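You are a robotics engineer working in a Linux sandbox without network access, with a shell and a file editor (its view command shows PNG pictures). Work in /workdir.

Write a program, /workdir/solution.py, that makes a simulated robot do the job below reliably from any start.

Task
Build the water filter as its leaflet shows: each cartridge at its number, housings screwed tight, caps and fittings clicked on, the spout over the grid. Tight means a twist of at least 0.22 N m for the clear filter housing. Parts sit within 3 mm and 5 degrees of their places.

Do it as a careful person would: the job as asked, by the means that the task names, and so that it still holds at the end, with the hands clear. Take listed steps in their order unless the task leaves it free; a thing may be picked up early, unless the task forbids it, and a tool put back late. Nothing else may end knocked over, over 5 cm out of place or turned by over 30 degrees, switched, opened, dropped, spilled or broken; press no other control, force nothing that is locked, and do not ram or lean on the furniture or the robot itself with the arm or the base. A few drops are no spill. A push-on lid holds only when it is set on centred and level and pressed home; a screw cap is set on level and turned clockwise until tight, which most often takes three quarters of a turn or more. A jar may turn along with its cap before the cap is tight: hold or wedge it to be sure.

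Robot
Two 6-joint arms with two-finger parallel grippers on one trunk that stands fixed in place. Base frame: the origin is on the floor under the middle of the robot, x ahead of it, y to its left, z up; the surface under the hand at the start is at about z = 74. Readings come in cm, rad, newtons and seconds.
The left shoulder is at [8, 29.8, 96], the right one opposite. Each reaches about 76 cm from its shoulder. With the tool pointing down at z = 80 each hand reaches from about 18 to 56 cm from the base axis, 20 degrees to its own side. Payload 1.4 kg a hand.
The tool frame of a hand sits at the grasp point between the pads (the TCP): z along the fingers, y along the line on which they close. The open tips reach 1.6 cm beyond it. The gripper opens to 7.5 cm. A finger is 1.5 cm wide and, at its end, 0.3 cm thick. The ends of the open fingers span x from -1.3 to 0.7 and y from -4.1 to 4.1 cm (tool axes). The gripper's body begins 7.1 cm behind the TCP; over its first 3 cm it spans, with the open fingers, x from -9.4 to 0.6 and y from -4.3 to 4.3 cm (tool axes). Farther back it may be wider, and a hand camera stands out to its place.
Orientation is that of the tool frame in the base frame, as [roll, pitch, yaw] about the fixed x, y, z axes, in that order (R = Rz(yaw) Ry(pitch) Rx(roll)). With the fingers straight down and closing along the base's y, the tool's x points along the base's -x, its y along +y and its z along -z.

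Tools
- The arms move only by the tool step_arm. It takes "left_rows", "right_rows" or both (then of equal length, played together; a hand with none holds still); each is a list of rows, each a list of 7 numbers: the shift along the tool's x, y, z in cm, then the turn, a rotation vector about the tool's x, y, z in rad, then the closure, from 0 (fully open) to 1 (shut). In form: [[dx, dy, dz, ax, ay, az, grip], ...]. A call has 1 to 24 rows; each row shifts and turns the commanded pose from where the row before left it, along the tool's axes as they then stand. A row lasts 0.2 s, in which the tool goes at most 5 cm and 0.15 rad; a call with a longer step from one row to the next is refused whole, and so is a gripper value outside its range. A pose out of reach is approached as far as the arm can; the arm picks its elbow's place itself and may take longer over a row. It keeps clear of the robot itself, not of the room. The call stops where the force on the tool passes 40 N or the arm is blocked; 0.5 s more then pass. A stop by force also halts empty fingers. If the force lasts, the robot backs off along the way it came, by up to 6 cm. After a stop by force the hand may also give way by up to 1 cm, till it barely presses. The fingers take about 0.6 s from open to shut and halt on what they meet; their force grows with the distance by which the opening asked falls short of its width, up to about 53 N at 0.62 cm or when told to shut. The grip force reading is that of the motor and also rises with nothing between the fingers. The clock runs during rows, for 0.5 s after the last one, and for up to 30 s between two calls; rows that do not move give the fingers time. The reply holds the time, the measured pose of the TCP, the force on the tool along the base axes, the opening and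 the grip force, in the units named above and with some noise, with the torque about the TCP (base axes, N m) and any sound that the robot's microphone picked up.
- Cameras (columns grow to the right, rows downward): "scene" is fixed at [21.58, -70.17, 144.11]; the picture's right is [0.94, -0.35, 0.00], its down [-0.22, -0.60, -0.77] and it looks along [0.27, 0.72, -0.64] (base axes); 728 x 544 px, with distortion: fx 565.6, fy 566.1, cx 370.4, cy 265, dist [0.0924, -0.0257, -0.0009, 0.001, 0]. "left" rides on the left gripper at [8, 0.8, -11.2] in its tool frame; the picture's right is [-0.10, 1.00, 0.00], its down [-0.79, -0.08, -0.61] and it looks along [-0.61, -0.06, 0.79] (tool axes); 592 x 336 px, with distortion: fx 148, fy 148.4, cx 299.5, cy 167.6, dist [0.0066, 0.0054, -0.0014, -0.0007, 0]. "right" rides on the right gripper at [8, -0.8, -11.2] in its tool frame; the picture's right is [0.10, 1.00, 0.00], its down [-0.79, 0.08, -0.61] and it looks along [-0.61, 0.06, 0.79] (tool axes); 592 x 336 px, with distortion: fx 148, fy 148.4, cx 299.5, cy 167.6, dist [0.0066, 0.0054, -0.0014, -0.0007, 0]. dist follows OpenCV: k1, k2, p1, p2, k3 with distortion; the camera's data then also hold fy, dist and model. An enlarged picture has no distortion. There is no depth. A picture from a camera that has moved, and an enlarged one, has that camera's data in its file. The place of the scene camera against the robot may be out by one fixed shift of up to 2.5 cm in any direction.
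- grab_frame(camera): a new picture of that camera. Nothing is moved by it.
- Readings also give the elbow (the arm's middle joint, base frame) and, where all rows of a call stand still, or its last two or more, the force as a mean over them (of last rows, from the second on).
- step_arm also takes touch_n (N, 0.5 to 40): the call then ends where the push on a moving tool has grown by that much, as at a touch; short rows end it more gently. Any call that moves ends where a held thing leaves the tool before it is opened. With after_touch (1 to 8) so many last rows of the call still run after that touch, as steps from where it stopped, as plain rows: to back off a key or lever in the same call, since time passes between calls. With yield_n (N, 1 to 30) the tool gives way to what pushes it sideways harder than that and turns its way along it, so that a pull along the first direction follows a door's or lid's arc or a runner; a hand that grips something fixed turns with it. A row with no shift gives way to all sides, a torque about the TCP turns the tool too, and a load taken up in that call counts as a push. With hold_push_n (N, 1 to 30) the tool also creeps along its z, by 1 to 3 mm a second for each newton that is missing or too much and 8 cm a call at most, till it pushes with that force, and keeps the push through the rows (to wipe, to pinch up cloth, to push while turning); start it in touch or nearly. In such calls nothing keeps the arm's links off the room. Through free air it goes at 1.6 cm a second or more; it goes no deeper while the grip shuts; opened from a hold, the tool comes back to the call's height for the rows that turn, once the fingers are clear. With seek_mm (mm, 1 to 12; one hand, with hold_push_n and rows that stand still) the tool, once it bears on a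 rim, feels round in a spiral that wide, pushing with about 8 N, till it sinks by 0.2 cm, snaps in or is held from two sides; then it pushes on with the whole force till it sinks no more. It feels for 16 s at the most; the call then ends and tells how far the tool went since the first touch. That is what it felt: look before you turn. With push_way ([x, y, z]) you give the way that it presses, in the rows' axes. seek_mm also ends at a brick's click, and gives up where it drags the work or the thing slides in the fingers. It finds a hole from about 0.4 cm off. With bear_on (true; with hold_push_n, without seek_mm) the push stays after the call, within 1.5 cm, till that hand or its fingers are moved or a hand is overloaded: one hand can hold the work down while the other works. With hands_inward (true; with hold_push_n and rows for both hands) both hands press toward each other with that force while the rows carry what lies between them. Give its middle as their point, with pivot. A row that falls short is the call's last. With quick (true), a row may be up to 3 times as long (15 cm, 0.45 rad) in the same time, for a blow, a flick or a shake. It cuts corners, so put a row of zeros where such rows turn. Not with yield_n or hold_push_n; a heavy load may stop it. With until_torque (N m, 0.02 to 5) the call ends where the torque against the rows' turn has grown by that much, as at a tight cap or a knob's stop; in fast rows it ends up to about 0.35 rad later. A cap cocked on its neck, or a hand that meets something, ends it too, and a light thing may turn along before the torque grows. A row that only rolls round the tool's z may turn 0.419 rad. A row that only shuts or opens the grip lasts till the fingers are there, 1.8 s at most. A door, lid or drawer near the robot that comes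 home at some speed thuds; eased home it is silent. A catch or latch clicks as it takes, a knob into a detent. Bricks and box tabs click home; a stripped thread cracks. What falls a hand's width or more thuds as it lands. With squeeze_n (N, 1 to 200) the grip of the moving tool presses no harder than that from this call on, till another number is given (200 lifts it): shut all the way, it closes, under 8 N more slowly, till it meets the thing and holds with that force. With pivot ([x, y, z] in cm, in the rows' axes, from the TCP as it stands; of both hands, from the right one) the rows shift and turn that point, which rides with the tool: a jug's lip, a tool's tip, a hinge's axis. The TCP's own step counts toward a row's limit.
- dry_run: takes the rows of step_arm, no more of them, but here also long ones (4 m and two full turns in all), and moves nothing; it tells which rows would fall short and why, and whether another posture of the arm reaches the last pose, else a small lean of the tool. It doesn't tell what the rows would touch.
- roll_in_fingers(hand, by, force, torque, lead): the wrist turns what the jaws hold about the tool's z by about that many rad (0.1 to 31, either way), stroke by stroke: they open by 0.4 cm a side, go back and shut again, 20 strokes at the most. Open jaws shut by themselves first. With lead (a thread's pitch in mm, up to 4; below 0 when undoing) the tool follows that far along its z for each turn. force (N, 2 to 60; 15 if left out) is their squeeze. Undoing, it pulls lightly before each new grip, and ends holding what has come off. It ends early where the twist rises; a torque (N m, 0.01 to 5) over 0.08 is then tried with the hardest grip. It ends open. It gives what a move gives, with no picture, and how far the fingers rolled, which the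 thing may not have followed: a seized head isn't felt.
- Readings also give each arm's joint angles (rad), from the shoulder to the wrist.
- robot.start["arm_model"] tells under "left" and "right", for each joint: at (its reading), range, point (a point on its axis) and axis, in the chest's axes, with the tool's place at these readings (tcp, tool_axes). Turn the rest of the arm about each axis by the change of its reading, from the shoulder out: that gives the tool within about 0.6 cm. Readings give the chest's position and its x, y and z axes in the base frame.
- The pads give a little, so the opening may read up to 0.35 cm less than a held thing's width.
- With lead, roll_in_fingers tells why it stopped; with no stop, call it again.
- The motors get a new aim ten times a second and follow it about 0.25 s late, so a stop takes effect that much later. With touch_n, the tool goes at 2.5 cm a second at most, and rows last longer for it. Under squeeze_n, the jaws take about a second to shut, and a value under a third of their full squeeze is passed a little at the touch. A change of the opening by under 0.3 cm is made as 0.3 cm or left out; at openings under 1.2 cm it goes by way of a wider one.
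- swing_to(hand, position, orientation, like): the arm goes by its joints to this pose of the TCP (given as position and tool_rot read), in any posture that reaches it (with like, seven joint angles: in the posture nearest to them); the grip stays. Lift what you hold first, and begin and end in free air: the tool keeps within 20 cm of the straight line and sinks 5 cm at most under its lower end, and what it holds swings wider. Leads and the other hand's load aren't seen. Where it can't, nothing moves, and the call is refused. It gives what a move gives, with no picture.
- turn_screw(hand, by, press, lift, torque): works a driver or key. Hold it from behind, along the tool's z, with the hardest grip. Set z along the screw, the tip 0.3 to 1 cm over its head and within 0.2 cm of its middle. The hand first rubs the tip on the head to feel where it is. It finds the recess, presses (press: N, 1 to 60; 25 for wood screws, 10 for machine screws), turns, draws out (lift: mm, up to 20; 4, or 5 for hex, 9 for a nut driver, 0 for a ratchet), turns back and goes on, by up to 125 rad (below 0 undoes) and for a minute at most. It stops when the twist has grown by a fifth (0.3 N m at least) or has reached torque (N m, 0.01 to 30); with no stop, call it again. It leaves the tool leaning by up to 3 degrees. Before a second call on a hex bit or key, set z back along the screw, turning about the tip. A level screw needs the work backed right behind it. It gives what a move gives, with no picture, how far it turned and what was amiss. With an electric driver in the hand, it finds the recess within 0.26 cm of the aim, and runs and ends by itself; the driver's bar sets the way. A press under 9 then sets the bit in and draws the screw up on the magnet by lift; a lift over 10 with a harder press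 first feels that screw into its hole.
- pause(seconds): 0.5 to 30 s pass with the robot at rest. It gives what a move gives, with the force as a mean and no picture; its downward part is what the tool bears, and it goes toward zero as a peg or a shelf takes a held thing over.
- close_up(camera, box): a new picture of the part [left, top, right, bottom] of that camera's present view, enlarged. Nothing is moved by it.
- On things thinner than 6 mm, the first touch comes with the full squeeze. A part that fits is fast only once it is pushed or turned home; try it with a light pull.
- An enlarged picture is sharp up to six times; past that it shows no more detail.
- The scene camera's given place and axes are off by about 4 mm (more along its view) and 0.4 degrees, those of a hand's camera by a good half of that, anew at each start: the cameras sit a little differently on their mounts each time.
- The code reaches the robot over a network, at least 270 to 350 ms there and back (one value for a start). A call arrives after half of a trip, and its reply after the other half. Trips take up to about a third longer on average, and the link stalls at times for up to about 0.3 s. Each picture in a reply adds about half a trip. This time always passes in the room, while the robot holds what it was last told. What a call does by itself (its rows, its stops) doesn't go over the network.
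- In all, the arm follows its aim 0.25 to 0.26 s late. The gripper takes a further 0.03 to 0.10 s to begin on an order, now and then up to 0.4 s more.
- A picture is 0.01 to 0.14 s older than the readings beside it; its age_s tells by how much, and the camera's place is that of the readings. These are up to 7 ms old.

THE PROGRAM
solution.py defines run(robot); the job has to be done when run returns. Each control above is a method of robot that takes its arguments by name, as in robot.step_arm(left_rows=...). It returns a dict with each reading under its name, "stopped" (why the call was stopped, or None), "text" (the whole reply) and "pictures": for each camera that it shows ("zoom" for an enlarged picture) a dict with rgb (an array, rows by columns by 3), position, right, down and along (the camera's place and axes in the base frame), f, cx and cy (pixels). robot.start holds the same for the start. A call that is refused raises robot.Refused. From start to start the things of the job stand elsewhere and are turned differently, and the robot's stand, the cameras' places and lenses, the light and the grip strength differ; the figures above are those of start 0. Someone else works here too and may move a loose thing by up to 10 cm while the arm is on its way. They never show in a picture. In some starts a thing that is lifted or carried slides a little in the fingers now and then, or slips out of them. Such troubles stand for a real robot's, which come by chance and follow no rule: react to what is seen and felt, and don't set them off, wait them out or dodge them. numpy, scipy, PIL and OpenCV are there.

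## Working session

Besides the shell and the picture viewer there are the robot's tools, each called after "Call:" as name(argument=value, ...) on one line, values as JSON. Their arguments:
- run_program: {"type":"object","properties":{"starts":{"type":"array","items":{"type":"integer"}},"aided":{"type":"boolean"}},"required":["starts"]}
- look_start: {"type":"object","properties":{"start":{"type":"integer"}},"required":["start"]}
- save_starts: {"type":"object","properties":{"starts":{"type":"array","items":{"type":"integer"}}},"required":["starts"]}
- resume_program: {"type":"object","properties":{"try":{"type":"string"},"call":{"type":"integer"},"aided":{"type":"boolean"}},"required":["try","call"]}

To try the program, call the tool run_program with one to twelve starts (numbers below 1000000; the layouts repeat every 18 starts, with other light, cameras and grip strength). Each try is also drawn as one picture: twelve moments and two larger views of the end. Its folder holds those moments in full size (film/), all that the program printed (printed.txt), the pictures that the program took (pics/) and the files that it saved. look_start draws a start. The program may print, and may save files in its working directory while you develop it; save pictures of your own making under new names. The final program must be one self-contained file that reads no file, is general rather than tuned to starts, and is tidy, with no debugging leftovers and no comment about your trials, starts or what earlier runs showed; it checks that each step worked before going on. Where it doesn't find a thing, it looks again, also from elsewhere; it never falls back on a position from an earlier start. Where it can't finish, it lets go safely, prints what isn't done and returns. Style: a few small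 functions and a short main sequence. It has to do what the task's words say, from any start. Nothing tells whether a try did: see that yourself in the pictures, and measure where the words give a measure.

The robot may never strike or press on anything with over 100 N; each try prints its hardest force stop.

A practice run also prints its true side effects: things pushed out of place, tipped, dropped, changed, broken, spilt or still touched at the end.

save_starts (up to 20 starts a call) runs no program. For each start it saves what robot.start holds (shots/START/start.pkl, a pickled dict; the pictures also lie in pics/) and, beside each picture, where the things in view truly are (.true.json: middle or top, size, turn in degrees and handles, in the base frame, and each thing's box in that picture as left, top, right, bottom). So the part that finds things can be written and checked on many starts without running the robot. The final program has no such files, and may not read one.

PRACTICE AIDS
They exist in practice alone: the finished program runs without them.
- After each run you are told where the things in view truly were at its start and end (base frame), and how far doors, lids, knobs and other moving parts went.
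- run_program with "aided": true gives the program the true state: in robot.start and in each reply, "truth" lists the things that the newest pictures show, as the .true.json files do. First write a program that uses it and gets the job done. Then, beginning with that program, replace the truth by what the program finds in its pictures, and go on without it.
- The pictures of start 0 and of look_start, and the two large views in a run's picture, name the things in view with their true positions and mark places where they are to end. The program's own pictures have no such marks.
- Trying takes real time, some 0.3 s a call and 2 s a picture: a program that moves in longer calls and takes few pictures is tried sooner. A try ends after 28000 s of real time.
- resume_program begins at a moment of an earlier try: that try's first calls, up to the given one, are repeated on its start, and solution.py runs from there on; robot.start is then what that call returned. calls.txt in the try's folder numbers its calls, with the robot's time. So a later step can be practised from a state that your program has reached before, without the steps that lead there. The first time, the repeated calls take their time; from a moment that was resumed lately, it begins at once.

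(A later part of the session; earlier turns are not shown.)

```bash
cd /workdir; cat > /tmp/k.py <<'E'
import pickle,numpy as np
from scipy.spatial.transform import Rotation as Rot
np.set_printoptions(precision=3,suppress=True,linewidth=200)
def fk(m,q):
    T=np.eye(4);pts=[];axs=[]
    for j in range(7):
        a=np.array(m['axis'][j]);p=np.array(m['point'][j])
        pts.append(T[:3,:3]@p+T[:3,3]);axs.append(T[:3,:3]@a)
        if np.linalg.norm(a)<.5: continue
        R=Rot.from_rotvec(a/np.linalg.norm(a)*(q[j]-m['at'][j])).as_matrix()
        A=np.eye(4);A[:3,:3]=R;A[:3,3]=p-R@p;T=T@A
    return np.array(pts),np.array(axs),T[:3,:3]@np.array(m['tcp'])+T[:3,3],T[:3,:3]@np.array(m['tool_axes']).T
for s in (0,1,5):
    d=pickle.load(open(f'shots/{s}/start.pkl','rb'))
    for h in('left','right'):
        m=d['arm_model'][h]
        P,A,t,R=fk(m,[0,0,0,np.pi/2,0,np.pi/2,0])
        print(s,h);print(np.hstack([P,A]));print(t,R.ravel())
        R=Rot.from_euler('xyz',d[h+'_tool_rot']).as_matrix();p=d['pictures'][h]
        print('cam',R.T@(p['position']-d[h+'_position']),R.T@p['right'],R.T@p['along'],p['f'],p['fy'],p['cx'],p['cy'],p['dist'],p['rgb'].shape)
for s in range(18):
    d=pickle.load(open(f'shots/{s}/start.pkl','rb'))
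    h='left'
    R=Rot.from_euler('xyz',d[h+'_tool_rot']).as_matrix();p=d['pictures'][h]
    print('cam',R.T@(p['position']-d[h+'_position']),R.T@p['right'],R.T@p['along'],p['f'],p['fy'],p['cx'],p['cy'],p['dist'],p['rgb'].shape)
ims=[]
import cv2
for s in range(1,13): ims.append(cv2.imread(f'shots/{s}/pics/000_left.png'))
print([i.shape for i in ims])
ims=[cv2.resize(i,(592,336)) for i in ims]
cv2.imwrite('pics/a.png',np.vstack([np.hstack(ims[i:i+3]) for i in range(0,12,3)]))
E
python3 /tmp/k.py
```

```text
0 left
[[ 6.    30.    -4.09   0.     0.    -1.   ]
 [ 8.004 30.     0.    -0.     1.     0.   ]
 [ 8.004 30.     0.     0.     0.     0.   ]
 [ 8.    29.993 26.399 -0.     1.     0.   ]
 [32.502 29.998 32.396 -0.     1.    -0.   ]
 [39.899 29.997 36.345 -0.    -0.     1.   ]
 [43.433 30.003 32.396 -1.    -0.    -0.   ]]
[56.529 30.001 27.993] [ 0. -0.  1.  0.  1.  0. -1. -0.  0.]
cam [  7.999   0.808 -11.247] [-0.1    0.995  0.   ] [-0.609 -0.062  0.791] 148.0 148.4 299.5 167.6 [ 0.007  0.005 -0.001 -0.001  0.   ] (336, 592, 3)
0 right
[[  6.    -30.     -4.09    0.      0.      1.   ]
 [  8.003 -29.993  -0.     -0.      1.      0.   ]
 [  8.003 -29.993  -0.      0.      0.      0.   ]
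 [  7.995 -29.998  26.394  -0.      1.     -0.   ]
 [ 32.503 -29.998  32.401  -0.      1.      0.   ]
 [ 39.902 -29.999  36.35    0.      0.     -1.   ]
 [ 43.433 -30.     32.396   1.      0.      0.   ]]
[ 56.534 -30.003  28.   ] [ 0. -0.  1. -0.  1.  0. -1. -0.  0.]
cam [  7.953  -0.769 -11.149] [ 0.095  0.995 -0.   ] [-0.609  0.059  0.791] 148.0 148.4 299.5 167.6 [ 0.007  0.005 -0.001 -0.001  0.   ] (336, 592, 3)
1 left
[[ 6.    30.    -4.09   0.     0.    -1.   ]
 [ 8.002 29.996  0.    -0.     1.     0.   ]
 [ 8.002 29.996  0.     0.     0.     0.   ]
 [ 7.997 29.997 26.398 -0.     1.     0.   ]
 [32.5   29.995 32.396 -0.     1.    -0.   ]
 [39.896 29.998 36.35  -0.    -0.     1.   ]
 [43.431 29.998 32.397 -1.    -0.    -0.   ]]
[56.529 30.007 28.001] [ 0. -0.  1. -0.  1.  0. -1. -0.  0.]
cam [  7.894   0.797 -11.275] [-0.098  0.995  0.   ] [-0.608 -0.06   0.792] 148.0 148.4 299.5 167.6 [ 0.007  0.005 -0.001 -0.001  0.   ] (336, 592, 3)
1 right
[[  6.    -30.     -4.09    0.      0.      1.   ]
 [  7.997 -29.994   0.      0.      1.      0.   ]
 [  7.997 -29.994   0.      0.      0.      0.   ]
 [  7.995 -29.994  26.401   0.      1.     -0.   ]
 [ 32.496 -30.003  32.405   0.      1.     -0.   ]
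 [ 39.893 -29.997  36.357   0.     -0.     -1.   ]
 [ 43.426 -30.003  32.404   1.     -0.      0.   ]]
[ 56.527 -30.004  28.004] [ 0.  0.  1. -0.  1. -0. -1. -0.  0.]
cam [  7.967  -0.747 -11.174] [0.096 0.995 0.002] [-0.61   0.057  0.791] 148.0 148.4 299.5 167.6 [ 0.007  0.005 -0.001 -0.001  0.   ] (336, 592, 3)
5 left
[[ 6.    30.    -4.09   0.     0.    -1.   ]
 [ 8.004 29.999 -0.     0.     1.     0.   ]
 [ 8.004 29.999 -0.     0.     0.     0.   ]
 [ 8.001 29.998 26.403  0.     1.     0.   ]
 [32.501 29.992 32.397  0.     1.     0.   ]
 [39.897 29.995 36.345  0.    -0.     1.   ]
 [43.432 29.998 32.402 -1.     0.     0.   ]]
[56.531 29.999 27.998] [-0.  0.  1. -0.  1. -0. -1. -0. -0.]
cam [  8.023   0.787 -11.185] [-0.098  0.995 -0.001] [-0.609 -0.059  0.791] 148.0 148.4 299.5 167.6 [ 0.007  0.005 -0.001 -0.001  0.   ] (336, 592, 3)
5 right
[[  6.    -30.     -4.09    0.      0.      1.   ]
 [  8.006 -29.997   0.      0.      1.      0.   ]
 [  8.006 -29.997   0.      0.      0.      0.   ]
 [  8.    -29.999  26.398   0.      1.     -0.   ]
 [ 32.502 -30.002  32.403   0.      1.     -0.   ]
 [ 39.906 -29.995  36.351   0.     -0.     -1.   ]
 [ 43.432 -29.996  32.4     1.     -0.     -0.   ]]
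[ 56.532 -30.002  28.008] [-0. -0.  1. -0.  1. -0. -1. -0. -0.]
cam [  7.946  -0.793 -11.175] [0.098 0.995 0.001] [-0.609  0.06   0.791] 148.0 148.4 299.5 167.6 [ 0.007  0.005 -0.001 -0.001  0.   ] (336, 592, 3)
cam [  7.999   0.808 -11.247] [-0.1    0.995  0.   ] [-0.609 -0.062  0.791] 148.0 148.4 299.5 167.6 [ 0.007  0.005 -0.001 -0.001  0.   ] (336, 592, 3)
cam [  7.894   0.797 -11.275] [-0.098  0.995  0.   ] [-0.608 -0.06   0.792] 148.0 148.4 299.5 167.6 [ 0.007  0.005 -0.001 -0.001  0.   ] (336, 592, 3)
cam [  7.955   0.835 -11.241] [-0.1    0.995 -0.001] [-0.609 -0.061  0.791] 148.0 148.4 299.5 167.6 [ 0.007  0.005 -0.001 -0.001  0.   ] (336, 592, 3)
cam [  7.912   0.833 -11.23 ] [-0.097  0.995 -0.001] [-0.609 -0.059  0.791] 148.0 148.4 299.5 167.6 [ 0.007  0.005 -0.001 -0.001  0.   ] (336, 592, 3)
cam [  7.897   0.787 -11.235] [-0.099  0.995  0.   ] [-0.61  -0.061  0.79 ] 148.0 148.4 299.5 167.6 [ 0.007  0.005 -0.001 -0.001  0.   ] (336, 592, 3)
cam [  8.023   0.787 -11.185] [-0.098  0.995 -0.001] [-0.609 -0.059  0.791] 148.0 148.4 299.5 167.6 [ 0.007  0.005 -0.001 -0.001  0.   ] (336, 592, 3)
cam [  7.955   0.735 -11.237] [-0.098  0.995  0.   ] [-0.608 -0.06   0.792] 148.0 148.4 299.5 167.6 [ 0.007  0.005 -0.001 -0.001  0.   ] (336, 592, 3)
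cam [  8.09    0.804 -11.236] [-0.099  0.995 -0.   ] [-0.608 -0.061  0.792] 148.0 148.4 299.5 167.6 [ 0.007  0.005 -0.001 -0.001  0.   ] (336, 592, 3)
cam [  7.954   0.759 -11.237] [-0.097  0.995 -0.   ] [-0.609 -0.059  0.791] 148.0 148.4 299.5 167.6 [ 0.007  0.005 -0.001 -0.001  0.   ] (336, 592, 3)
cam [  8.013   0.81  -11.211] [-0.097  0.995 -0.002] [-0.609 -0.058  0.791] 148.0 148.4 299.5 167.6 [ 0.007  0.005 -0.001 -0.001  0.   ] (336, 592, 3)
cam [  7.948   0.729 -11.245] [-0.097  0.995 -0.001] [-0.61  -0.059  0.79 ] 148.0 148.4 299.5 167.6 [ 0.007  0.005 -0.001 -0.001  0.   ] (336, 592, 3)
cam [  7.883   0.801 -11.21 ] [-0.097  0.995 -0.001] [-0.608 -0.058  0.791] 148.0 148.4 299.5 167.6 [ 0.007  0.005 -0.001 -0.001  0.   ] (336, 592, 3)
cam [  7.923   0.775 -11.249] [-0.096  0.996  0.002] [-0.609 -0.06   0.791] 148.0 148.4 299.5 167.6 [ 0.007  0.005 -0.001 -0.001  0.   ] (336, 592, 3)
cam [  7.916   0.728 -11.258] [-0.097  0.995  0.002] [-0.608 -0.061  0.791] 148.0 148.4 299.5 167.6 [ 0.007  0.005 -0.001 -0.001  0.   ] (336, 592, 3)
cam [  7.971   0.738 -11.254] [-0.097  0.995 -0.001] [-0.608 -0.058  0.792] 148.0 148.4 299.5 167.6 [ 0.007  0.005 -0.001 -0.001  0.   ] (336, 592, 3)
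cam [  7.934   0.859 -11.256] [-0.099  0.995 -0.001] [-0.609 -0.06   0.791] 148.0 148.4 299.5 167.6 [ 0.007  0.005 -0.001 -0.001  0.   ] (336, 592, 3)
cam [  7.984   0.767 -11.23 ] [-0.1    0.995  0.001] [-0.608 -0.061  0.792] 148.0 148.4 299.5 167.6 [ 0.007  0.005 -0.001 -0.001  0.   ] (336, 592, 3)
cam [  7.922   0.805 -11.237] [-0.099  0.995  0.001] [-0.609 -0.061  0.791] 148.0 148.4 299.5 167.6 [ 0.007  0.005 -0.001 -0.001  0.   ] (336, 592, 3)
[(336, 592, 3), (336, 592, 3), (336, 592, 3), (336, 592, 3), (336, 592, 3), (336, 592, 3), (336, 592, 3), (336, 592, 3), (336, 592, 3), (336, 592, 3), (336, 592, 3), (336, 592, 3)]
```

View /workdir/pics/a.png

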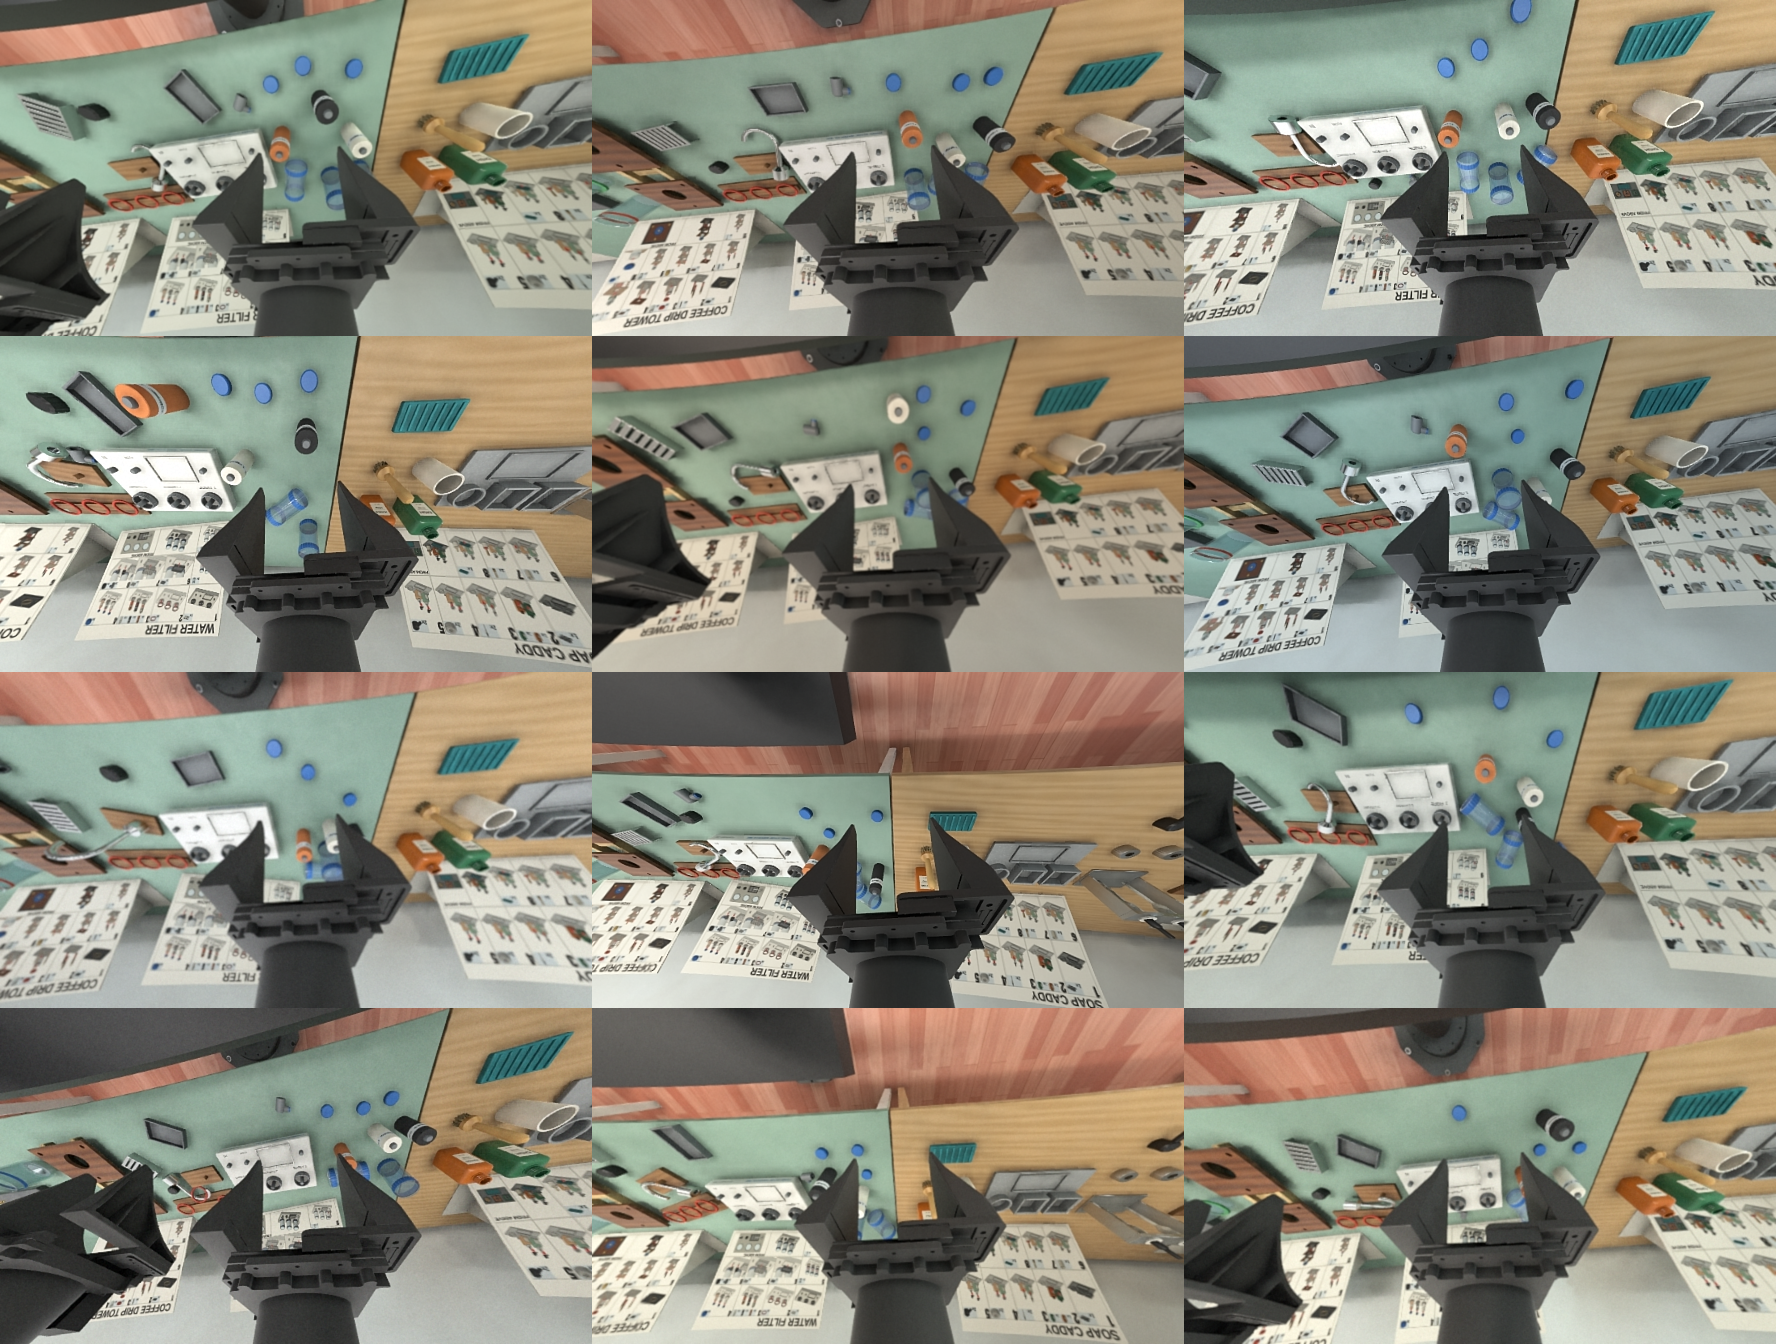

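```bash
mkdir -p /workdir/dev; cd /workdir; cat > dev/kin.py <<'E'
import numpy as np, pickle, os
from scipy.spatial.transform import Rotation as Rot
np.set_printoptions(precision=3,suppress=True,linewidth=200)
SIDE={'left':1,'right':-1}
LOW=np.array([-2.58,-1.536,0.30,-1.536,-1.536,-2.059]); HIGH=np.array([2.58,2.059,3.054,1.536,1.536,2.059])
def pose(p=(0,0,0),r=(0,0,0)):
    T=np.eye(4);T[:3,:3]=Rot.from_rotvec(r).as_matrix();T[:3,3]=p;return T
inv=np.linalg.inv
def frames(hand,q):
    T=pose((6,30*SIDE[hand],96),(0,0,q[0]));F=[T]
    for p,r in(((2,0,0),(0,q[1],0)),((0,0,26.4),(0,q[2]-np.pi/2,0)),((24.5,0,6),(0,q[3],0)),((7.4,0,0),(0,0,-q[4])),((0,0,0),(q[5],0,0)),((16.63,0,-4.4),(0,np.pi/2,0))):
        T=T@pose(p,r);F.append(T)
    return F
def fk(hand,q): return frames(hand,q)[-1]
def joints(r,hand):
    a=np.array(r[hand+'_joint angles']);s=-SIDE[hand]
    return np.array([s*a[0],a[1],a[3],a[4],s*(a[5]-np.pi/2),s*a[6]])
def tool(r,hand):
    T=np.eye(4);T[:3,:3]=Rot.from_euler('xyz',r[hand+'_tool_rot']).as_matrix();T[:3,3]=r[hand+'_position'];return T
def ik(hand,T):
    x,y,z,p=(T[...,:3,i] for i in range(4))
    w=p-16.63*z-4.4*x-[6,30*SIDE[hand],96]
    yaw=np.arctan2(w[...,1],w[...,0]);c,s=np.cos(yaw),np.sin(yaw)
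    lat=lambda v:v[...,1]*c-v[...,0]*s
    pitch=np.arctan2(-z[...,2],z[...,0]*c+z[...,1]*s)
    r=np.hypot(w[...,0],w[...,1])-2-7.4*np.cos(pitch);h=w[...,2]+7.4*np.sin(pitch)
    l2=np.hypot(24.5,6);cb=(r*r+h*h-26.4**2-l2**2)/(2*26.4*l2)
    bend=np.arccos(np.clip(cb,-1,1))
    sh=np.arctan2(r,h)-np.arctan2(l2*np.sin(bend),26.4+l2*np.cos(bend))
    el=bend+np.arctan2(6,24.5)
    return np.stack([yaw,sh,el,pitch-sh-el+np.pi/2,-np.arcsin(np.clip(lat(z),-1,1)),np.arctan2(lat(x),lat(y))],-1)
def slack(q): return np.minimum(q-LOW,HIGH-q).min(-1)
def aim(p,az=0,tilt=0,roll=0):
    T=pose(p,(0,0,az))@pose(r=(0,np.pi-tilt,0))@pose(r=(0,0,roll));return T
def rows_for(path,grip):
    rows=[]
    for A,B in zip(path,path[1:]):
        D=inv(A)@B;rows.append([*D[:3,3],*Rot.from_matrix(D[:3,:3]).as_rotvec(),grip])
    return [[float(v) for v in r] for r in rows]
class Arm:
    def __init__(s,robot,hand): s.robot=robot;s.hand=hand;s.r=robot.start;s.grip=0 if s.r[hand+'_gripper_width']>7 else 1
    @property
    def T(s): return tool(s.r,s.hand)
    def run(s,rows,**k):
        for i in range(0,len(rows),24):
            s.r=s.robot.step_arm(**{s.hand+'_rows':rows[i:i+24]},**k)
            if s.r['stopped']: print('STOP',s.r['stopped']);break
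        return s.r
    def goj(s,T,step=4,turn=.13):
        q0=ik(s.hand,s.T);q1=ik(s.hand,T);assert slack(q1)>0,q1
        n=1
        while True:
            P=[fk(s.hand,q0+(q1-q0)*t) for t in np.linspace(0,1,n+1)];rows=rows_for(P,s.grip)
            a=np.array(rows)
            if np.linalg.norm(a[:,:3],axis=1).max()<step and np.linalg.norm(a[:,3:6],axis=1).max()<turn:break
            n+=1
        return s.run(rows)
    def line(s,T,step=2,turn=.1,**k):
        A=s.T;D=inv(A)@T;rv=Rot.from_matrix(D[:3,:3]).as_rotvec()
        n=int(max(np.linalg.norm(D[:3,3])/step,np.linalg.norm(rv)/turn))+1
        return s.run(rows_for([A@pose(D[:3,3]*t,rv*t) for t in np.linspace(0,1,n+1)],s.grip),**k)
    def still(s,n=2): return s.run([[0,0,0,0,0,0,s.grip]]*n)
def campose(p):
    T=np.eye(4);T[:3,:3]=np.array([p['right'],p['down'],p['along']]).T;T[:3,3]=p['position'];return T
def project(p,X,T=None):
    T=campose(p) if T is None else T
    c=(np.asarray(X,float)-T[:3,3])@T[:3,:3]
    return np.stack([p['cx']+p['f']*c[...,0]/c[...,2],p['cy']+p.get('fy',p['f'])*c[...,1]/c[...,2]],-1)
def back(p,uv,z,T=None):
    T=campose(p) if T is None else T
    uv=np.asarray(uv,float)
    d=np.stack([(uv[...,0]-p['cx'])/p['f'],(uv[...,1]-p['cy'])/p.get('fy',p['f']),np.ones(uv.shape[:-1])],-1)@T[:3,:3].T
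    return T[:3,3]+d*((z-T[2,3])/d[...,2])[...,None]
E
cat > /tmp/t.py <<'E'
import sys;sys.path.insert(0,'/workdir/dev')
from kin import *
import json
for s in range(4):
    d=pickle.load(open(f'/workdir/shots/{s}/start.pkl','rb'))
    for h in SIDE:
        q=joints(d,h);print(q,ik(h,tool(d,h))-q,(fk(h,q)-tool(d,h))[:3,3])
rng=np.random.default_rng(0)
for i in range(5):
    q=rng.uniform(-1,1,6)+[0,.5,1.5,0,0,0];print(ik('left',fk('left',q))-q)
p=json.load(open('/workdir/runs/002_start0/pics/007_zoom.json'))
print(back(p,[(366,66),(440,180),(524,312)],78.6))
print(back(p,[(80,103),(420,30),(665,388),(262,495)],76.8))
print(back(p,[(272,541),(663,437)],74))
print(back(p,[(176,115),(292,338),(338,426)],76.8))
E
python3 /tmp/t.py
```

```text
[-0.12   0.026  1.639  1.47   0.011 -0.112] [ 0.    -0.001  0.001 -0.001 -0.001 -0.001] [-0.001 -0.011  0.008]
[0.82  0.41  1.253 1.471 0.002 0.808] [ 0.001  0.001 -0.002  0.001  0.     0.001] [ 0.016 -0.037 -0.019]
[-0.515  0.229  1.611  1.293  0.011 -0.506] [ 0.    -0.002  0.002 -0.002  0.    -0.   ] [ 0.001 -0.003  0.   ]
[ 0.51   0.218  1.625  1.293 -0.007  0.501] [-0.    -0.    -0.001  0.    -0.002 -0.002] [-0.016 -0.014 -0.039]
[-0.251  0.356  1.445  1.333 -0.003 -0.244] [ 0.     0.    -0.    -0.001 -0.001 -0.   ] [-0.027 -0.01   0.011]
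[-0.398  0.099  1.768  1.276  0.01  -0.389] [ 0.002  0.001 -0.001  0.001  0.    -0.001] [-0.012 -0.031  0.012]
[ 0.225  0.047  1.822  1.278 -0.002  0.234] [ 0.001 -0.001 -0.001  0.001  0.001 -0.002] [ 0.001 -0.003 -0.036]
[ 0.84   0.447  1.211  1.475 -0.002  0.827] [-0.    -0.001  0.003 -0.001 -0.     0.001] [0.007 0.017 0.031]
[ 0. -0.  0. -0. -0. -0.]
[-0.  0. -0. -0.  0. -0.]
[ 0.  0. -0. -0.  0. -0.]
[-0.  0. -0.  0.  0.  0.]
[ 0. -0.  0.  0. -0.  0.]
[[53.859 10.666 78.6  ]
 [53.886  1.906 78.6  ]
 [53.849 -7.028 78.6  ]]
[[ 41.312  14.873  76.8  ]
 [ 58.227  14.659  76.8  ]
 [ 58.208 -11.38   76.8  ]
 [ 41.09  -11.183  76.8  ]]
[[ 41.463 -11.16   74.   ]
 [ 58.365 -11.459  74.   ]]
[[45.2   12.46  76.8  ]
 [45.139 -3.382 76.8  ]
 [45.127 -8.761 76.8  ]]
```

```bash
cd /workdir; cat > solution.py <<'E'
import sys;sys.path.insert(0,'/workdir/dev')
from kin import *
def run(robot):
    st=robot.start
    log={'start':st,'views':[]}
    arms={h:Arm(robot,h) for h in SIDE}
    rng=np.random.default_rng(int(st['left_position'][0]*100))
    mount={h:inv(tool(st,h))@campose(st['pictures'][h]) for h in SIDE}
    park={h:aim((25,45*SIDE[h],98),.6*SIDE[h],.2) for h in SIDE}
    for h in SIDE: arms[h].goj(park[h])
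    rings=np.array([t['centre'] for t in st['truth'] if 'ring' in t['name']])
    B=np.array([rings[:,0].mean()-7,rings[:,1].mean()+30,77])
    for h in SIDE:
        a=arms[h];n=0
        while n<22:
            p=np.array([rng.uniform(25,B[0]+2),B[1]+SIDE[h]*rng.uniform(-14,30),rng.uniform(89,98)])
            az=np.arctan2(p[1]-30*SIDE[h],p[0]-6)+rng.uniform(-.8,.8)
            T=aim(p,az,rng.uniform(0,.9),rng.uniform(-1.3,1.3))
            if slack(ik(h,T))<.08: continue
            C=T@mount[h]
            if C[2,3]<91 or (T@[-10,0,-7,1])[2]<90 or (T@[-10,0,-7,1])[0]>B[0]+8: continue
            c=(inv(C)@[*B,1])[:3];uv=c[:2]/c[2]*148+[299.5,167.6]
            if c[2]<5 or not(120<uv[0]<470 and 50<uv[1]<135 or (100<uv[0]<200 or 410<uv[0]<490) and 50<uv[1]<220): continue
            n+=1
            a.goj(T);r=a.still()
            w=148*13/c[2]*1.4
            full=robot.close_up(camera=h,box=[0,0,592,336])['pictures']['zoom']
            box=[int(max(0,uv[0]-w)),int(max(0,uv[1]-w*.57)),int(min(592,uv[0]+w)),int(min(336,uv[1]+w*.57))]
            z=robot.close_up(camera=h,box=box)['pictures']['zoom']
            log['views'].append(dict(hand=h,T=T,r={k:v for k,v in r.items() if k!='pictures'},full=full,zoom=z,box=box))
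            print(h,(inv(T)@a.T)[:3,3],Rot.from_matrix((inv(T)@a.T)[:3,:3]).as_rotvec(),joints(r,h))
        a.goj(park[h])
    pickle.dump(log,open('log.pkl','wb'))
E
```

```text
(no output)
```

Call:
run_program(starts=[0,1,4], aided=true)

```text
start 0: the program ran to its end; ended at 228 s after 180 calls; force stops 0; side effects: none; picture: runs/004_start0/film.png
truly, at the start (base frame, cm): red seal ring middle [57.2, -20.2, 76.0], turned -87.0 degrees; white filter cartridge middle [43.6, 26.3, 79.1], turned 63.0 degrees; red seal ring middle [57.5, -28.6, 76.0], turned -87.0 degrees; black filter cartridge middle [47.0, 35.1, 79.1], turned 24.0 degrees; red seal ring middle [57.9, -37.0, 76.0], turned -87.0 degrees; orange filter cartridge middle [36.3, 21.2, 79.1], turned -160.0 degrees; grey drip dish middle [32.1, 7.4, 74.8], turned -131.0 degrees; steel drip grid middle [32.3, -30.7, 75.1], turned -113.0 degrees; blue end cap middle [32.1, 27.7, 74.7], turned -169.0 degrees; clear filter housing middle [55.0, 21.2, 76.9], turned 89.0 degrees; blue end cap middle [27.1, 19.1, 74.7], turned 35.0 degrees; clear filter housing middle [56.0, 30.4, 79.8], turned -76.0 degrees; blue end cap middle [40.2, 37.8, 74.7], turned -174.0 degrees; clear filter housing middle [56.5, 38.3, 79.8], turned -90.0 degrees; curved spout middle [49.6, -23.6, 76.1], turned -57.0 degrees; black flow knob middle [35.2, -1.8, 75.2], turned -105.0 degrees
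truly, at the end (base frame, cm): red seal ring middle [57.2, -20.2, 76.0], turned -87.0 degrees; white filter cartridge middle [43.6, 26.3, 79.1], turned 63.0 degrees; red seal ring middle [57.5, -28.6, 76.0], turned -87.0 degrees; black filter cartridge middle [47.0, 35.1, 79.1], turned 24.0 degrees; red seal ring middle [57.9, -37.0, 76.0], turned -87.0 degrees; orange filter cartridge middle [36.3, 21.2, 79.1], turned -160.0 degrees; grey drip dish middle [32.1, 7.4, 74.8], turned -131.0 degrees; steel drip grid middle [32.3, -30.7, 75.1], turned -113.0 degrees; blue end cap middle [32.1, 27.7, 74.7], turned -169.0 degrees; clear filter housing middle [55.0, 21.2, 76.9], turned 89.0 degrees; blue end cap middle [27.1, 19.1, 74.7], turned 35.0 degrees; clear filter housing middle [56.0, 30.4, 79.8], turned -76.0 degrees; blue end cap middle [40.2, 37.8, 74.7], turned -174.0 degrees; clear filter housing middle [56.5, 38.3, 79.8], turned -90.0 degrees; curved spout middle [49.6, -23.6, 76.1], turned -57.0 degrees; black flow knob middle [35.2, -1.8, 75.2], turned -105.0 degrees
 -0.706 -0.311] [0.02  0.015 0.008] [-0.469  0.161  2.086  0.202 -0.057 -0.192]
left [-0.204 -0.245  0.047] [ 0.008 -0.004 -0.005] [-0.199  0.044  1.923  0.904 -0.216 -0.503]
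left [0.234 0.18  0.262] [-0.014  0.008  0.012] [-1.068 -0.194  2.323  0.213 -0.349 -0.871]
left [-0.217  0.459 -0.309] [-0.004 -0.025 -0.019] [-0.941  0.648  1.105  1.248 -0.059 -0.017]
left [ 0.386 -0.231  0.367] [ 0.009  0.026 -0.004] [-0.583  0.565  1.37   0.733  0.156  0.689]
right [-0.639  0.095 -0.178] [-0.008 -0.001 -0.008] [ 0.429  0.262  1.887  0.405 -0.416 -1.728]
right [ 0.021  0.156 -0.22 ] [-0.009 -0.013 -0.021] [ 0.803  0.511  1.656  0.257  0.216 -0.298]
right [-0.382  0.172 -0.127] [-0.001 -0.016  0.009] [0.648 0.604 1.482 0.323 0.443 0.084]
right [-0.108 -0.067  0.224] [ 0.012 -0.014  0.   ] [0.449 0.22  1.892 0.726 0.061 0.744]
right [ 0.352  0.076 -0.362] [0.01  0.016 0.035] [ 0.051 -0.639  2.74   0.325 -0.478  0.206]
right [-0.381  0.356 -0.588] [-0.026 -0.014 -0.014] [1.063 0.483 1.398 0.634 0.513 0.702]
right [0.55  0.288 0.122] [0.017 0.019 0.015] [ 0.976  0.154  1.97   0.55   0.225 -0.194]
right [-0.445  0.004  0.016] [ 0.001 -0.017 -0.011] [ 0.876  0.253  1.665  0.585  0.094 -0.183]
right [ 0.263 -0.081 -0.098] [-0.006  0.009 -0.013] [0.436 0.871 0.7   1.319 0.153 0.709]
right [-0.192  0.22  -0.225] [-0.011  0.021  0.023] [ 0.079 -0.719  2.426  1.08  -0.337 -1.758]
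right [ 0.317  0.276 -0.071] [-0.014  0.012 -0.018] [ 0.457 -0.237  2.407  0.244 -0.279  0.801]
right [-0.055  0.392  0.029] [-0.015 -0.004  0.023] [ 0.288 -0.012  2.11   0.908  0.054  0.661]
right [0.618 0.389 0.114] [-0.009  0.019 -0.008] [0.723 0.311 1.588 0.691 0.464 0.159]
right [-0.327 -0.466  0.17 ] [ 0.014 -0.004 -0.025] [ 0.599  0.08   2.342 -0.101  0.066  0.773]
right [-0.266  0.667 -0.057] [-0.025 -0.009  0.03 ] [ 0.627 -0.442  2.524  0.269  0.124  0.702]
right [ 0.089 -0.216  0.239] [ 0.006 -0.012 -0.022] [0.649 0.752 0.955 1.07  0.153 0.922]
right [ 0.444  0.173 -0.14 ] [-0.001  0.026  0.017] [1.033 0.192 2.042 0.211 0.331 0.403]
right [-0.032 -0.17  -0.008] [0.015 0.003 0.003] [ 0.658 -0.058  2.22   0.168 -0.058 -0.501]
right [-0.44   0.278 -0.03 ] [-0.012 -0.018 -0.023] [ 0.079  0.04   2.138  0.939 -0.009  0.206]
right [ 0.313 -0.577 -0.138] [ 0.022  0.014 -0.005] [0.764 0.288 1.932 0.066 0.064 0.949]
right [-0.318 -0.707  0.57 ] [ 0.031 -0.017  0.012] [ 0.588 -0.391  2.36   0.555 -0.456 -0.71 ]
right [ 0.815  0.159 -0.153] [-0.024  0.02  -0.025] [0.73  0.04  2.224 0.147 0.45  0.168]

start 1: the program ran to its end; ended at 228 s after 180 calls; force stops 0; side effects: none; picture: runs/004_start1/film.png
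truly, at the start (base frame, cm): red seal ring middle [52.1, -27.9, 76.0], turned -90.0 degrees; white filter cartridge middle [39.2, 25.2, 79.1], turned -78.0 degrees; red seal ring middle [52.0, -36.3, 76.0], turned -90.0 degrees; black filter cartridge middle [31.2, 18.8, 79.1], turned 24.0 degrees; red seal ring middle [52.0, -44.7, 76.0], turned -90.0 degrees; orange filter cartridge middle [37.4, 9.3, 79.1], turned -101.0 degrees; grey drip dish middle [27.1, -6.5, 74.8], turned 23.0 degrees; steel drip grid middle [26.8, -35.0, 75.1], turned 144.0 degrees; blue end cap middle [26.8, 9.5, 74.7], turned -100.0 degrees; clear filter housing middle [50.4, 10.3, 76.9], turned 43.0 degrees; blue end cap middle [24.8, 16.0, 74.7], turned 165.0 degrees; clear filter housing middle [52.4, 20.6, 79.8], turned -81.0 degrees; blue end cap middle [26.7, 25.4, 74.7], turned 53.0 degrees; clear filter housing middle [51.5, 28.3, 79.8], turned -90.0 degrees; curved spout middle [40.4, -26.6, 75.2], turned -133.0 degrees; black flow knob middle [26.6, -27.0, 75.2], turned 45.0 degrees
truly, at the end (base frame, cm): red seal ring middle [52.1, -27.9, 76.0], turned -90.0 degrees; white filter cartridge middle [39.2, 25.2, 79.1], turned -78.0 degrees; red seal ring middle [52.0, -36.3, 76.0], turned -90.0 degrees; black filter cartridge middle [31.2, 18.8, 79.1], turned 24.0 degrees; red seal ring middle [52.0, -44.7, 76.0], turned -90.0 degrees; orange filter cartridge middle [37.4, 9.3, 79.1], turned -101.0 degrees; grey drip dish middle [27.1, -6.5, 74.8], turned 23.0 degrees; steel drip grid middle [26.8, -35.0, 75.1], turned 144.0 degrees; blue end cap middle [26.8, 9.5, 74.7], turned -100.0 degrees; clear filter housing middle [50.4, 10.3, 76.9], turned 43.0 degrees;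 blue end cap middle [24.8, 16.0, 74.7], turned 165.0 degrees; clear filter housing middle [52.4, 20.6, 79.8], turned -81.0 degrees; blue end cap middle [26.7, 25.4, 74.7], turned 53.0 degrees; clear filter housing middle [51.5, 28.3, 79.8], turned -90.0 degrees; curved spout middle [40.4, -26.6, 75.2], turned -133.0 degrees; black flow knob middle [26.6, -27.0, 75.2], turned 45.0 degrees
-0.011 -0.012] [-0.892  0.283  1.676  0.995 -0.042  1.04 ]
left [-0.085 -0.044  0.012] [-0.002 -0.001  0.021] [-0.656  0.635  1.007  1.368 -0.009 -0.962]
left [ 0.35  -0.404 -0.039] [ 0.02   0.026 -0.011] [-0.836  0.314  1.595  0.749 -0.518  0.159]
left [0.221 0.408 0.01 ] [-0.017  0.     0.005] [-1.101 -0.093  2.478  0.047 -0.513  0.183]
left [-0.578 -0.311  0.138] [ 0.003 -0.016  0.025] [-0.628  0.456  1.759  0.117  0.475 -0.229]
right [ 0.171 -0.379 -0.077] [ 0.001 -0.004 -0.024] [-0.319 -0.157  2.29   0.895 -0.126 -0.037]
right [-0.514  0.059 -0.213] [ 0.011 -0.003 -0.002] [ 0.202  0.311  1.813  0.593 -0.197  0.059]
right [-0.355  0.113  0.024] [-0.016 -0.019  0.001] [0.88  0.379 1.703 0.716 0.159 0.279]
right [ 0.341 -0.275 -0.369] [ 0.015  0.011 -0.015] [ 0.946 -0.483  2.635  0.536  0.745  1.007]
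right [ 0.207 -0.472 -0.363] [ 0.029 -0.004  0.013] [ 0.59   0.154  1.684  1.08  -0.084 -1.044]
right [ 0.164 -0.016 -0.031] [ 0.003  0.016 -0.017] [ 0.073  0.251  1.871  1.016 -0.021  0.569]
right [0.509 0.001 0.1  ] [0.006 0.018 0.019] [ 0.319  0.115  1.784  0.707 -0.307 -0.661]
right [-0.222  0.241 -0.317] [ 0.003 -0.027 -0.018] [ 0.99   0.691  1.187  1.112  0.122 -0.145]
right [ 0.241 -0.082 -0.256] [0.016 0.024 0.005] [-0.033  0.002  2.255  0.178 -0.241 -0.414]
right [-0.027  0.195 -0.438] [-0.024 -0.011 -0.009] [1.136 0.204 1.798 0.557 0.562 1.004]
right [-0.234 -0.469  0.022] [ 0.016 -0.015  0.016] [ 0.082  0.199  1.765  0.815 -0.039  0.246]
right [ 0.459  0.143 -0.591] [-0.019  0.019 -0.013] [0.859 0.267 1.632 0.887 0.31  1.148]
right [ 0.305 -0.503 -0.259] [0.028 0.01  0.006] [0.62  0.068 2.124 0.25  0.218 0.305]
right [-0.349  0.347  0.121] [-0.017 -0.019  0.007] [0.314 0.134 1.902 0.663 0.298 0.045]
right [ 0.387 -0.358 -0.142] [ 0.01   0.016 -0.001] [ 0.052 -0.131  2.251  0.625  0.305 -0.396]
right [0.105 0.075 0.037] [ 0.007  0.011 -0.013] [ 0.339  0.182  1.906  0.508 -0.686  0.044]
right [-0.511 -0.091  0.06 ] [ 0.    -0.03   0.013] [ 0.494 -0.939  2.731  0.457 -0.133 -0.867]
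right [ 0.607 -0.89   0.188] [0.034 0.017 0.002] [ 0.534  0.208  1.944  0.412 -0.552  0.175]
right [-0.453 -0.041 -0.129] [-0.004 -0.034  0.012] [ 0.604  0.475  1.299  1.058  0.01  -0.806]
right [ 0.169 -0.14  -0.172] [ 0.007  0.024 -0.018] [-0.065  0.079  2.059  0.3   -0.414 -0.508]
right [-0.184 -0.078 -0.272] [-0.    -0.007  0.011] [ 0.756  0.298  1.995  0.164  0.    -1.145]
right [-0.47  -0.404 -0.185] [ 0.019 -0.018 -0.016] [ 0.494  0.525  1.307  1.194 -0.075 -0.215]

start 4: the program ran to its end; ended at 246 s after 180 calls; force stops 0; side effects: none; picture: runs/004_start4/film.png
truly, at the start (base frame, cm): red seal ring middle [52.0, -7.9, 76.0], turned -90.0 degrees; white filter cartridge middle [37.3, 31.0, 79.1], turned 129.0 degrees; red seal ring middle [52.0, -16.3, 76.0], turned -90.0 degrees; black filter cartridge middle [31.2, 45.1, 79.1], turned 121.0 degrees; red seal ring middle [52.0, -24.7, 76.0], turned -90.0 degrees; orange filter cartridge middle [25.8, 21.0, 79.1], turned -179.0 degrees; grey drip dish middle [27.6, 6.8, 74.8], turned -156.0 degrees; steel drip grid middle [26.0, -20.0, 75.1], turned -157.0 degrees; blue end cap middle [24.1, 30.1, 74.7], turned -41.0 degrees; clear filter housing middle [55.0, 30.1, 79.8], turned -76.0 degrees; blue end cap middle [25.3, 37.3, 74.7], turned -91.0 degrees; clear filter housing middle [50.4, 40.1, 76.9], turned 22.0 degrees; blue end cap middle [23.8, 45.5, 74.7], turned 50.0 degrees; clear filter housing middle [60.5, 46.1, 79.8], turned -75.0 degrees; curved spout middle [40.6, -15.5, 75.2], turned 22.0 degrees; black flow knob middle [27.1, -2.6, 75.2], turned -149.0 degrees
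truly, at the end (base frame, cm): red seal ring middle [52.0, -7.9, 76.0], turned -90.0 degrees; white filter cartridge middle [37.3, 31.0, 79.1], turned 129.0 degrees; red seal ring middle [52.0, -16.3, 76.0], turned -90.0 degrees; black filter cartridge middle [31.2, 45.1, 79.1], turned 121.0 degrees; red seal ring middle [52.0, -24.7, 76.0], turned -90.0 degrees; orange filter cartridge middle [25.8, 21.0, 79.1], turned -179.0 degrees; grey drip dish middle [27.6, 6.8, 74.8], turned -156.0 degrees; steel drip grid middle [26.0, -20.0, 75.1], turned -157.0 degrees; blue end cap middle [24.1, 30.1, 74.7], turned -41.0 degrees; clear filter housing middle [55.0, 30.1, 79.8], turned -76.0 degrees; blue end cap middle [25.3, 37.3, 74.7], turned -91.0 degrees; clear filter housing middle [50.4, 40.1, 76.9], turned 22.0 degrees; blue end cap middle [23.8, 45.5, 74.7], turned 50.0 degrees; clear filter housing middle [60.5, 46.1, 79.8], turned -75.0 degrees; curved spout middle [40.6, -15.5, 75.2], turned 22.0 degrees; black flow knob middle [27.1, -2.6, 75.2], turned -149.0 degrees
12 -0.024 -0.004] [-0.681  0.656  0.955  1.342 -0.071 -0.25 ]
left [0.677 0.379 0.151] [-0.01   0.021 -0.015] [0.428 0.211 1.913 0.84  0.122 0.033]
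left [-0.097 -0.138 -0.106] [-0.008 -0.011  0.001] [-0.328  0.112  1.794  0.956  0.016  0.798]
left [0.174 0.425 0.05 ] [-0.023  0.014  0.012] [-0.136  0.019  2.114  0.518  0.63  -0.3  ]
left [-0.344 -0.035 -0.055] [ 0.003 -0.008 -0.02 ] [-0.663 -0.887  2.833  0.3   -0.035  1.129]
right [-0.169 -0.68  -0.273] [ 0.023 -0.002 -0.   ] [ 0.202 -0.229  2.344  0.576 -0.793 -0.604]
right [-0.411 -0.212 -0.357] [ 0.015 -0.015  0.   ] [ 1.072  0.393  1.55   0.948 -0.044 -1.037]
right [-0.177  0.024  0.048] [ 0.004 -0.007 -0.017] [ 0.998  0.754  1.063  1.037 -0.035 -0.48 ]
right [ 0.434 -0.016 -0.003] [ 0.004  0.022 -0.015] [0.721 0.414 1.782 0.325 0.225 0.105]
right [-0.303  0.152  0.448] [ 0.    -0.019  0.01 ] [ 0.92  -0.103  2.183  0.426  0.242  0.229]
right [ 0.167  0.11  -0.534] [0.02  0.01  0.013] [ 0.766  0.098  1.796  0.756 -0.17  -1.028]
right [ 0.474  0.128 -0.189] [-0.017  0.016 -0.014] [1.213 0.801 0.798 1.115 0.293 0.792]
right [ 0.502  0.613 -0.046] [-0.005  0.028  0.006] [ 0.815  0.346  1.848  0.112  0.017 -1.108]
right [-0.714  0.278 -0.516] [-0.008 -0.018 -0.019] [ 0.771  0.815  0.892  1.075 -0.002  0.559]
right [-0.092  0.737 -0.214] [-0.031 -0.002  0.016] [ 1.194  0.314  1.745  0.768  0.241 -0.628]
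right [-0.086 -0.48  -0.351] [ 0.021  0.007 -0.018] [ 0.993  0.468  1.546  0.724 -0.204 -0.347]
right [-0.35  -0.07   0.555] [-0.002 -0.024  0.01 ] [ 0.942  0.37   1.395  1.192 -0.173 -1.051]
right [ 0.156  0.267 -0.209] [-0.015  0.017 -0.   ] [ 0.852  0.305  1.78   0.565 -0.267 -1.477]
right [0.044 0.071 0.066] [-0.015 -0.006 -0.004] [ 0.881  0.25   2.117 -0.096  0.197 -0.188]
right [-0.345 -0.553 -0.357] [ 0.025 -0.011  0.012] [ 1.045  0.815  0.97   0.888  0.014 -0.489]
right [ 0.198  0.025 -0.131] [-0.017  0.014  0.009] [ 0.897 -0.129  2.07   0.548 -0.26  -0.75 ]
right [ 0.113  0.658 -0.368] [-0.028  0.008 -0.008] [1.065 0.764 1.012 0.946 0.389 1.506]
right [-0.086 -0.255 -0.148] [ 0.011 -0.018  0.017] [0.888 1.026 0.578 1.264 0.042 0.691]
right [ 0.843  0.152 -0.014] [-0.01   0.035 -0.002] [1.107 0.82  1.157 0.511 0.351 0.456]
right [-0.072  0.447  0.156] [-0.026 -0.011 -0.007] [0.986 0.66  1.22  0.946 0.3   1.808]
right [ 0.447  0.37  -0.191] [-0.02   0.021  0.   ] [ 0.883  0.541  1.356  0.637  0.595 -0.122]
right [-0.47  -0.459 -0.164] [ 0.021 -0.018 -0.004] [ 0.407  0.202  1.681  0.759 -0.445 -0.36 ]
```

```bash
cd /workdir; ls runs
```

```text
002_start0
003_start0
004_start0
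004_start1
004_start4
```

```bash
cd /workdir; cat > /tmp/t.py <<'E'
import sys;sys.path.insert(0,'/workdir/dev')
from kin import *
import cv2
L=pickle.load(open('/workdir/runs/004_start0/log.pkl','rb'))
ims=[cv2.resize(v['zoom']['rgb'][...,::-1],(592,336)) for v in L['views'][::4]]+[cv2.resize(L['views'][3]['full']['rgb'][...,::-1],(592,336))]
cv2.imwrite('/workdir/pics/a.png',np.vstack([np.hstack(ims[i:i+3]) for i in range(0,12,3)]))
E
python3 /tmp/t.py
```

```text
(no output)
```

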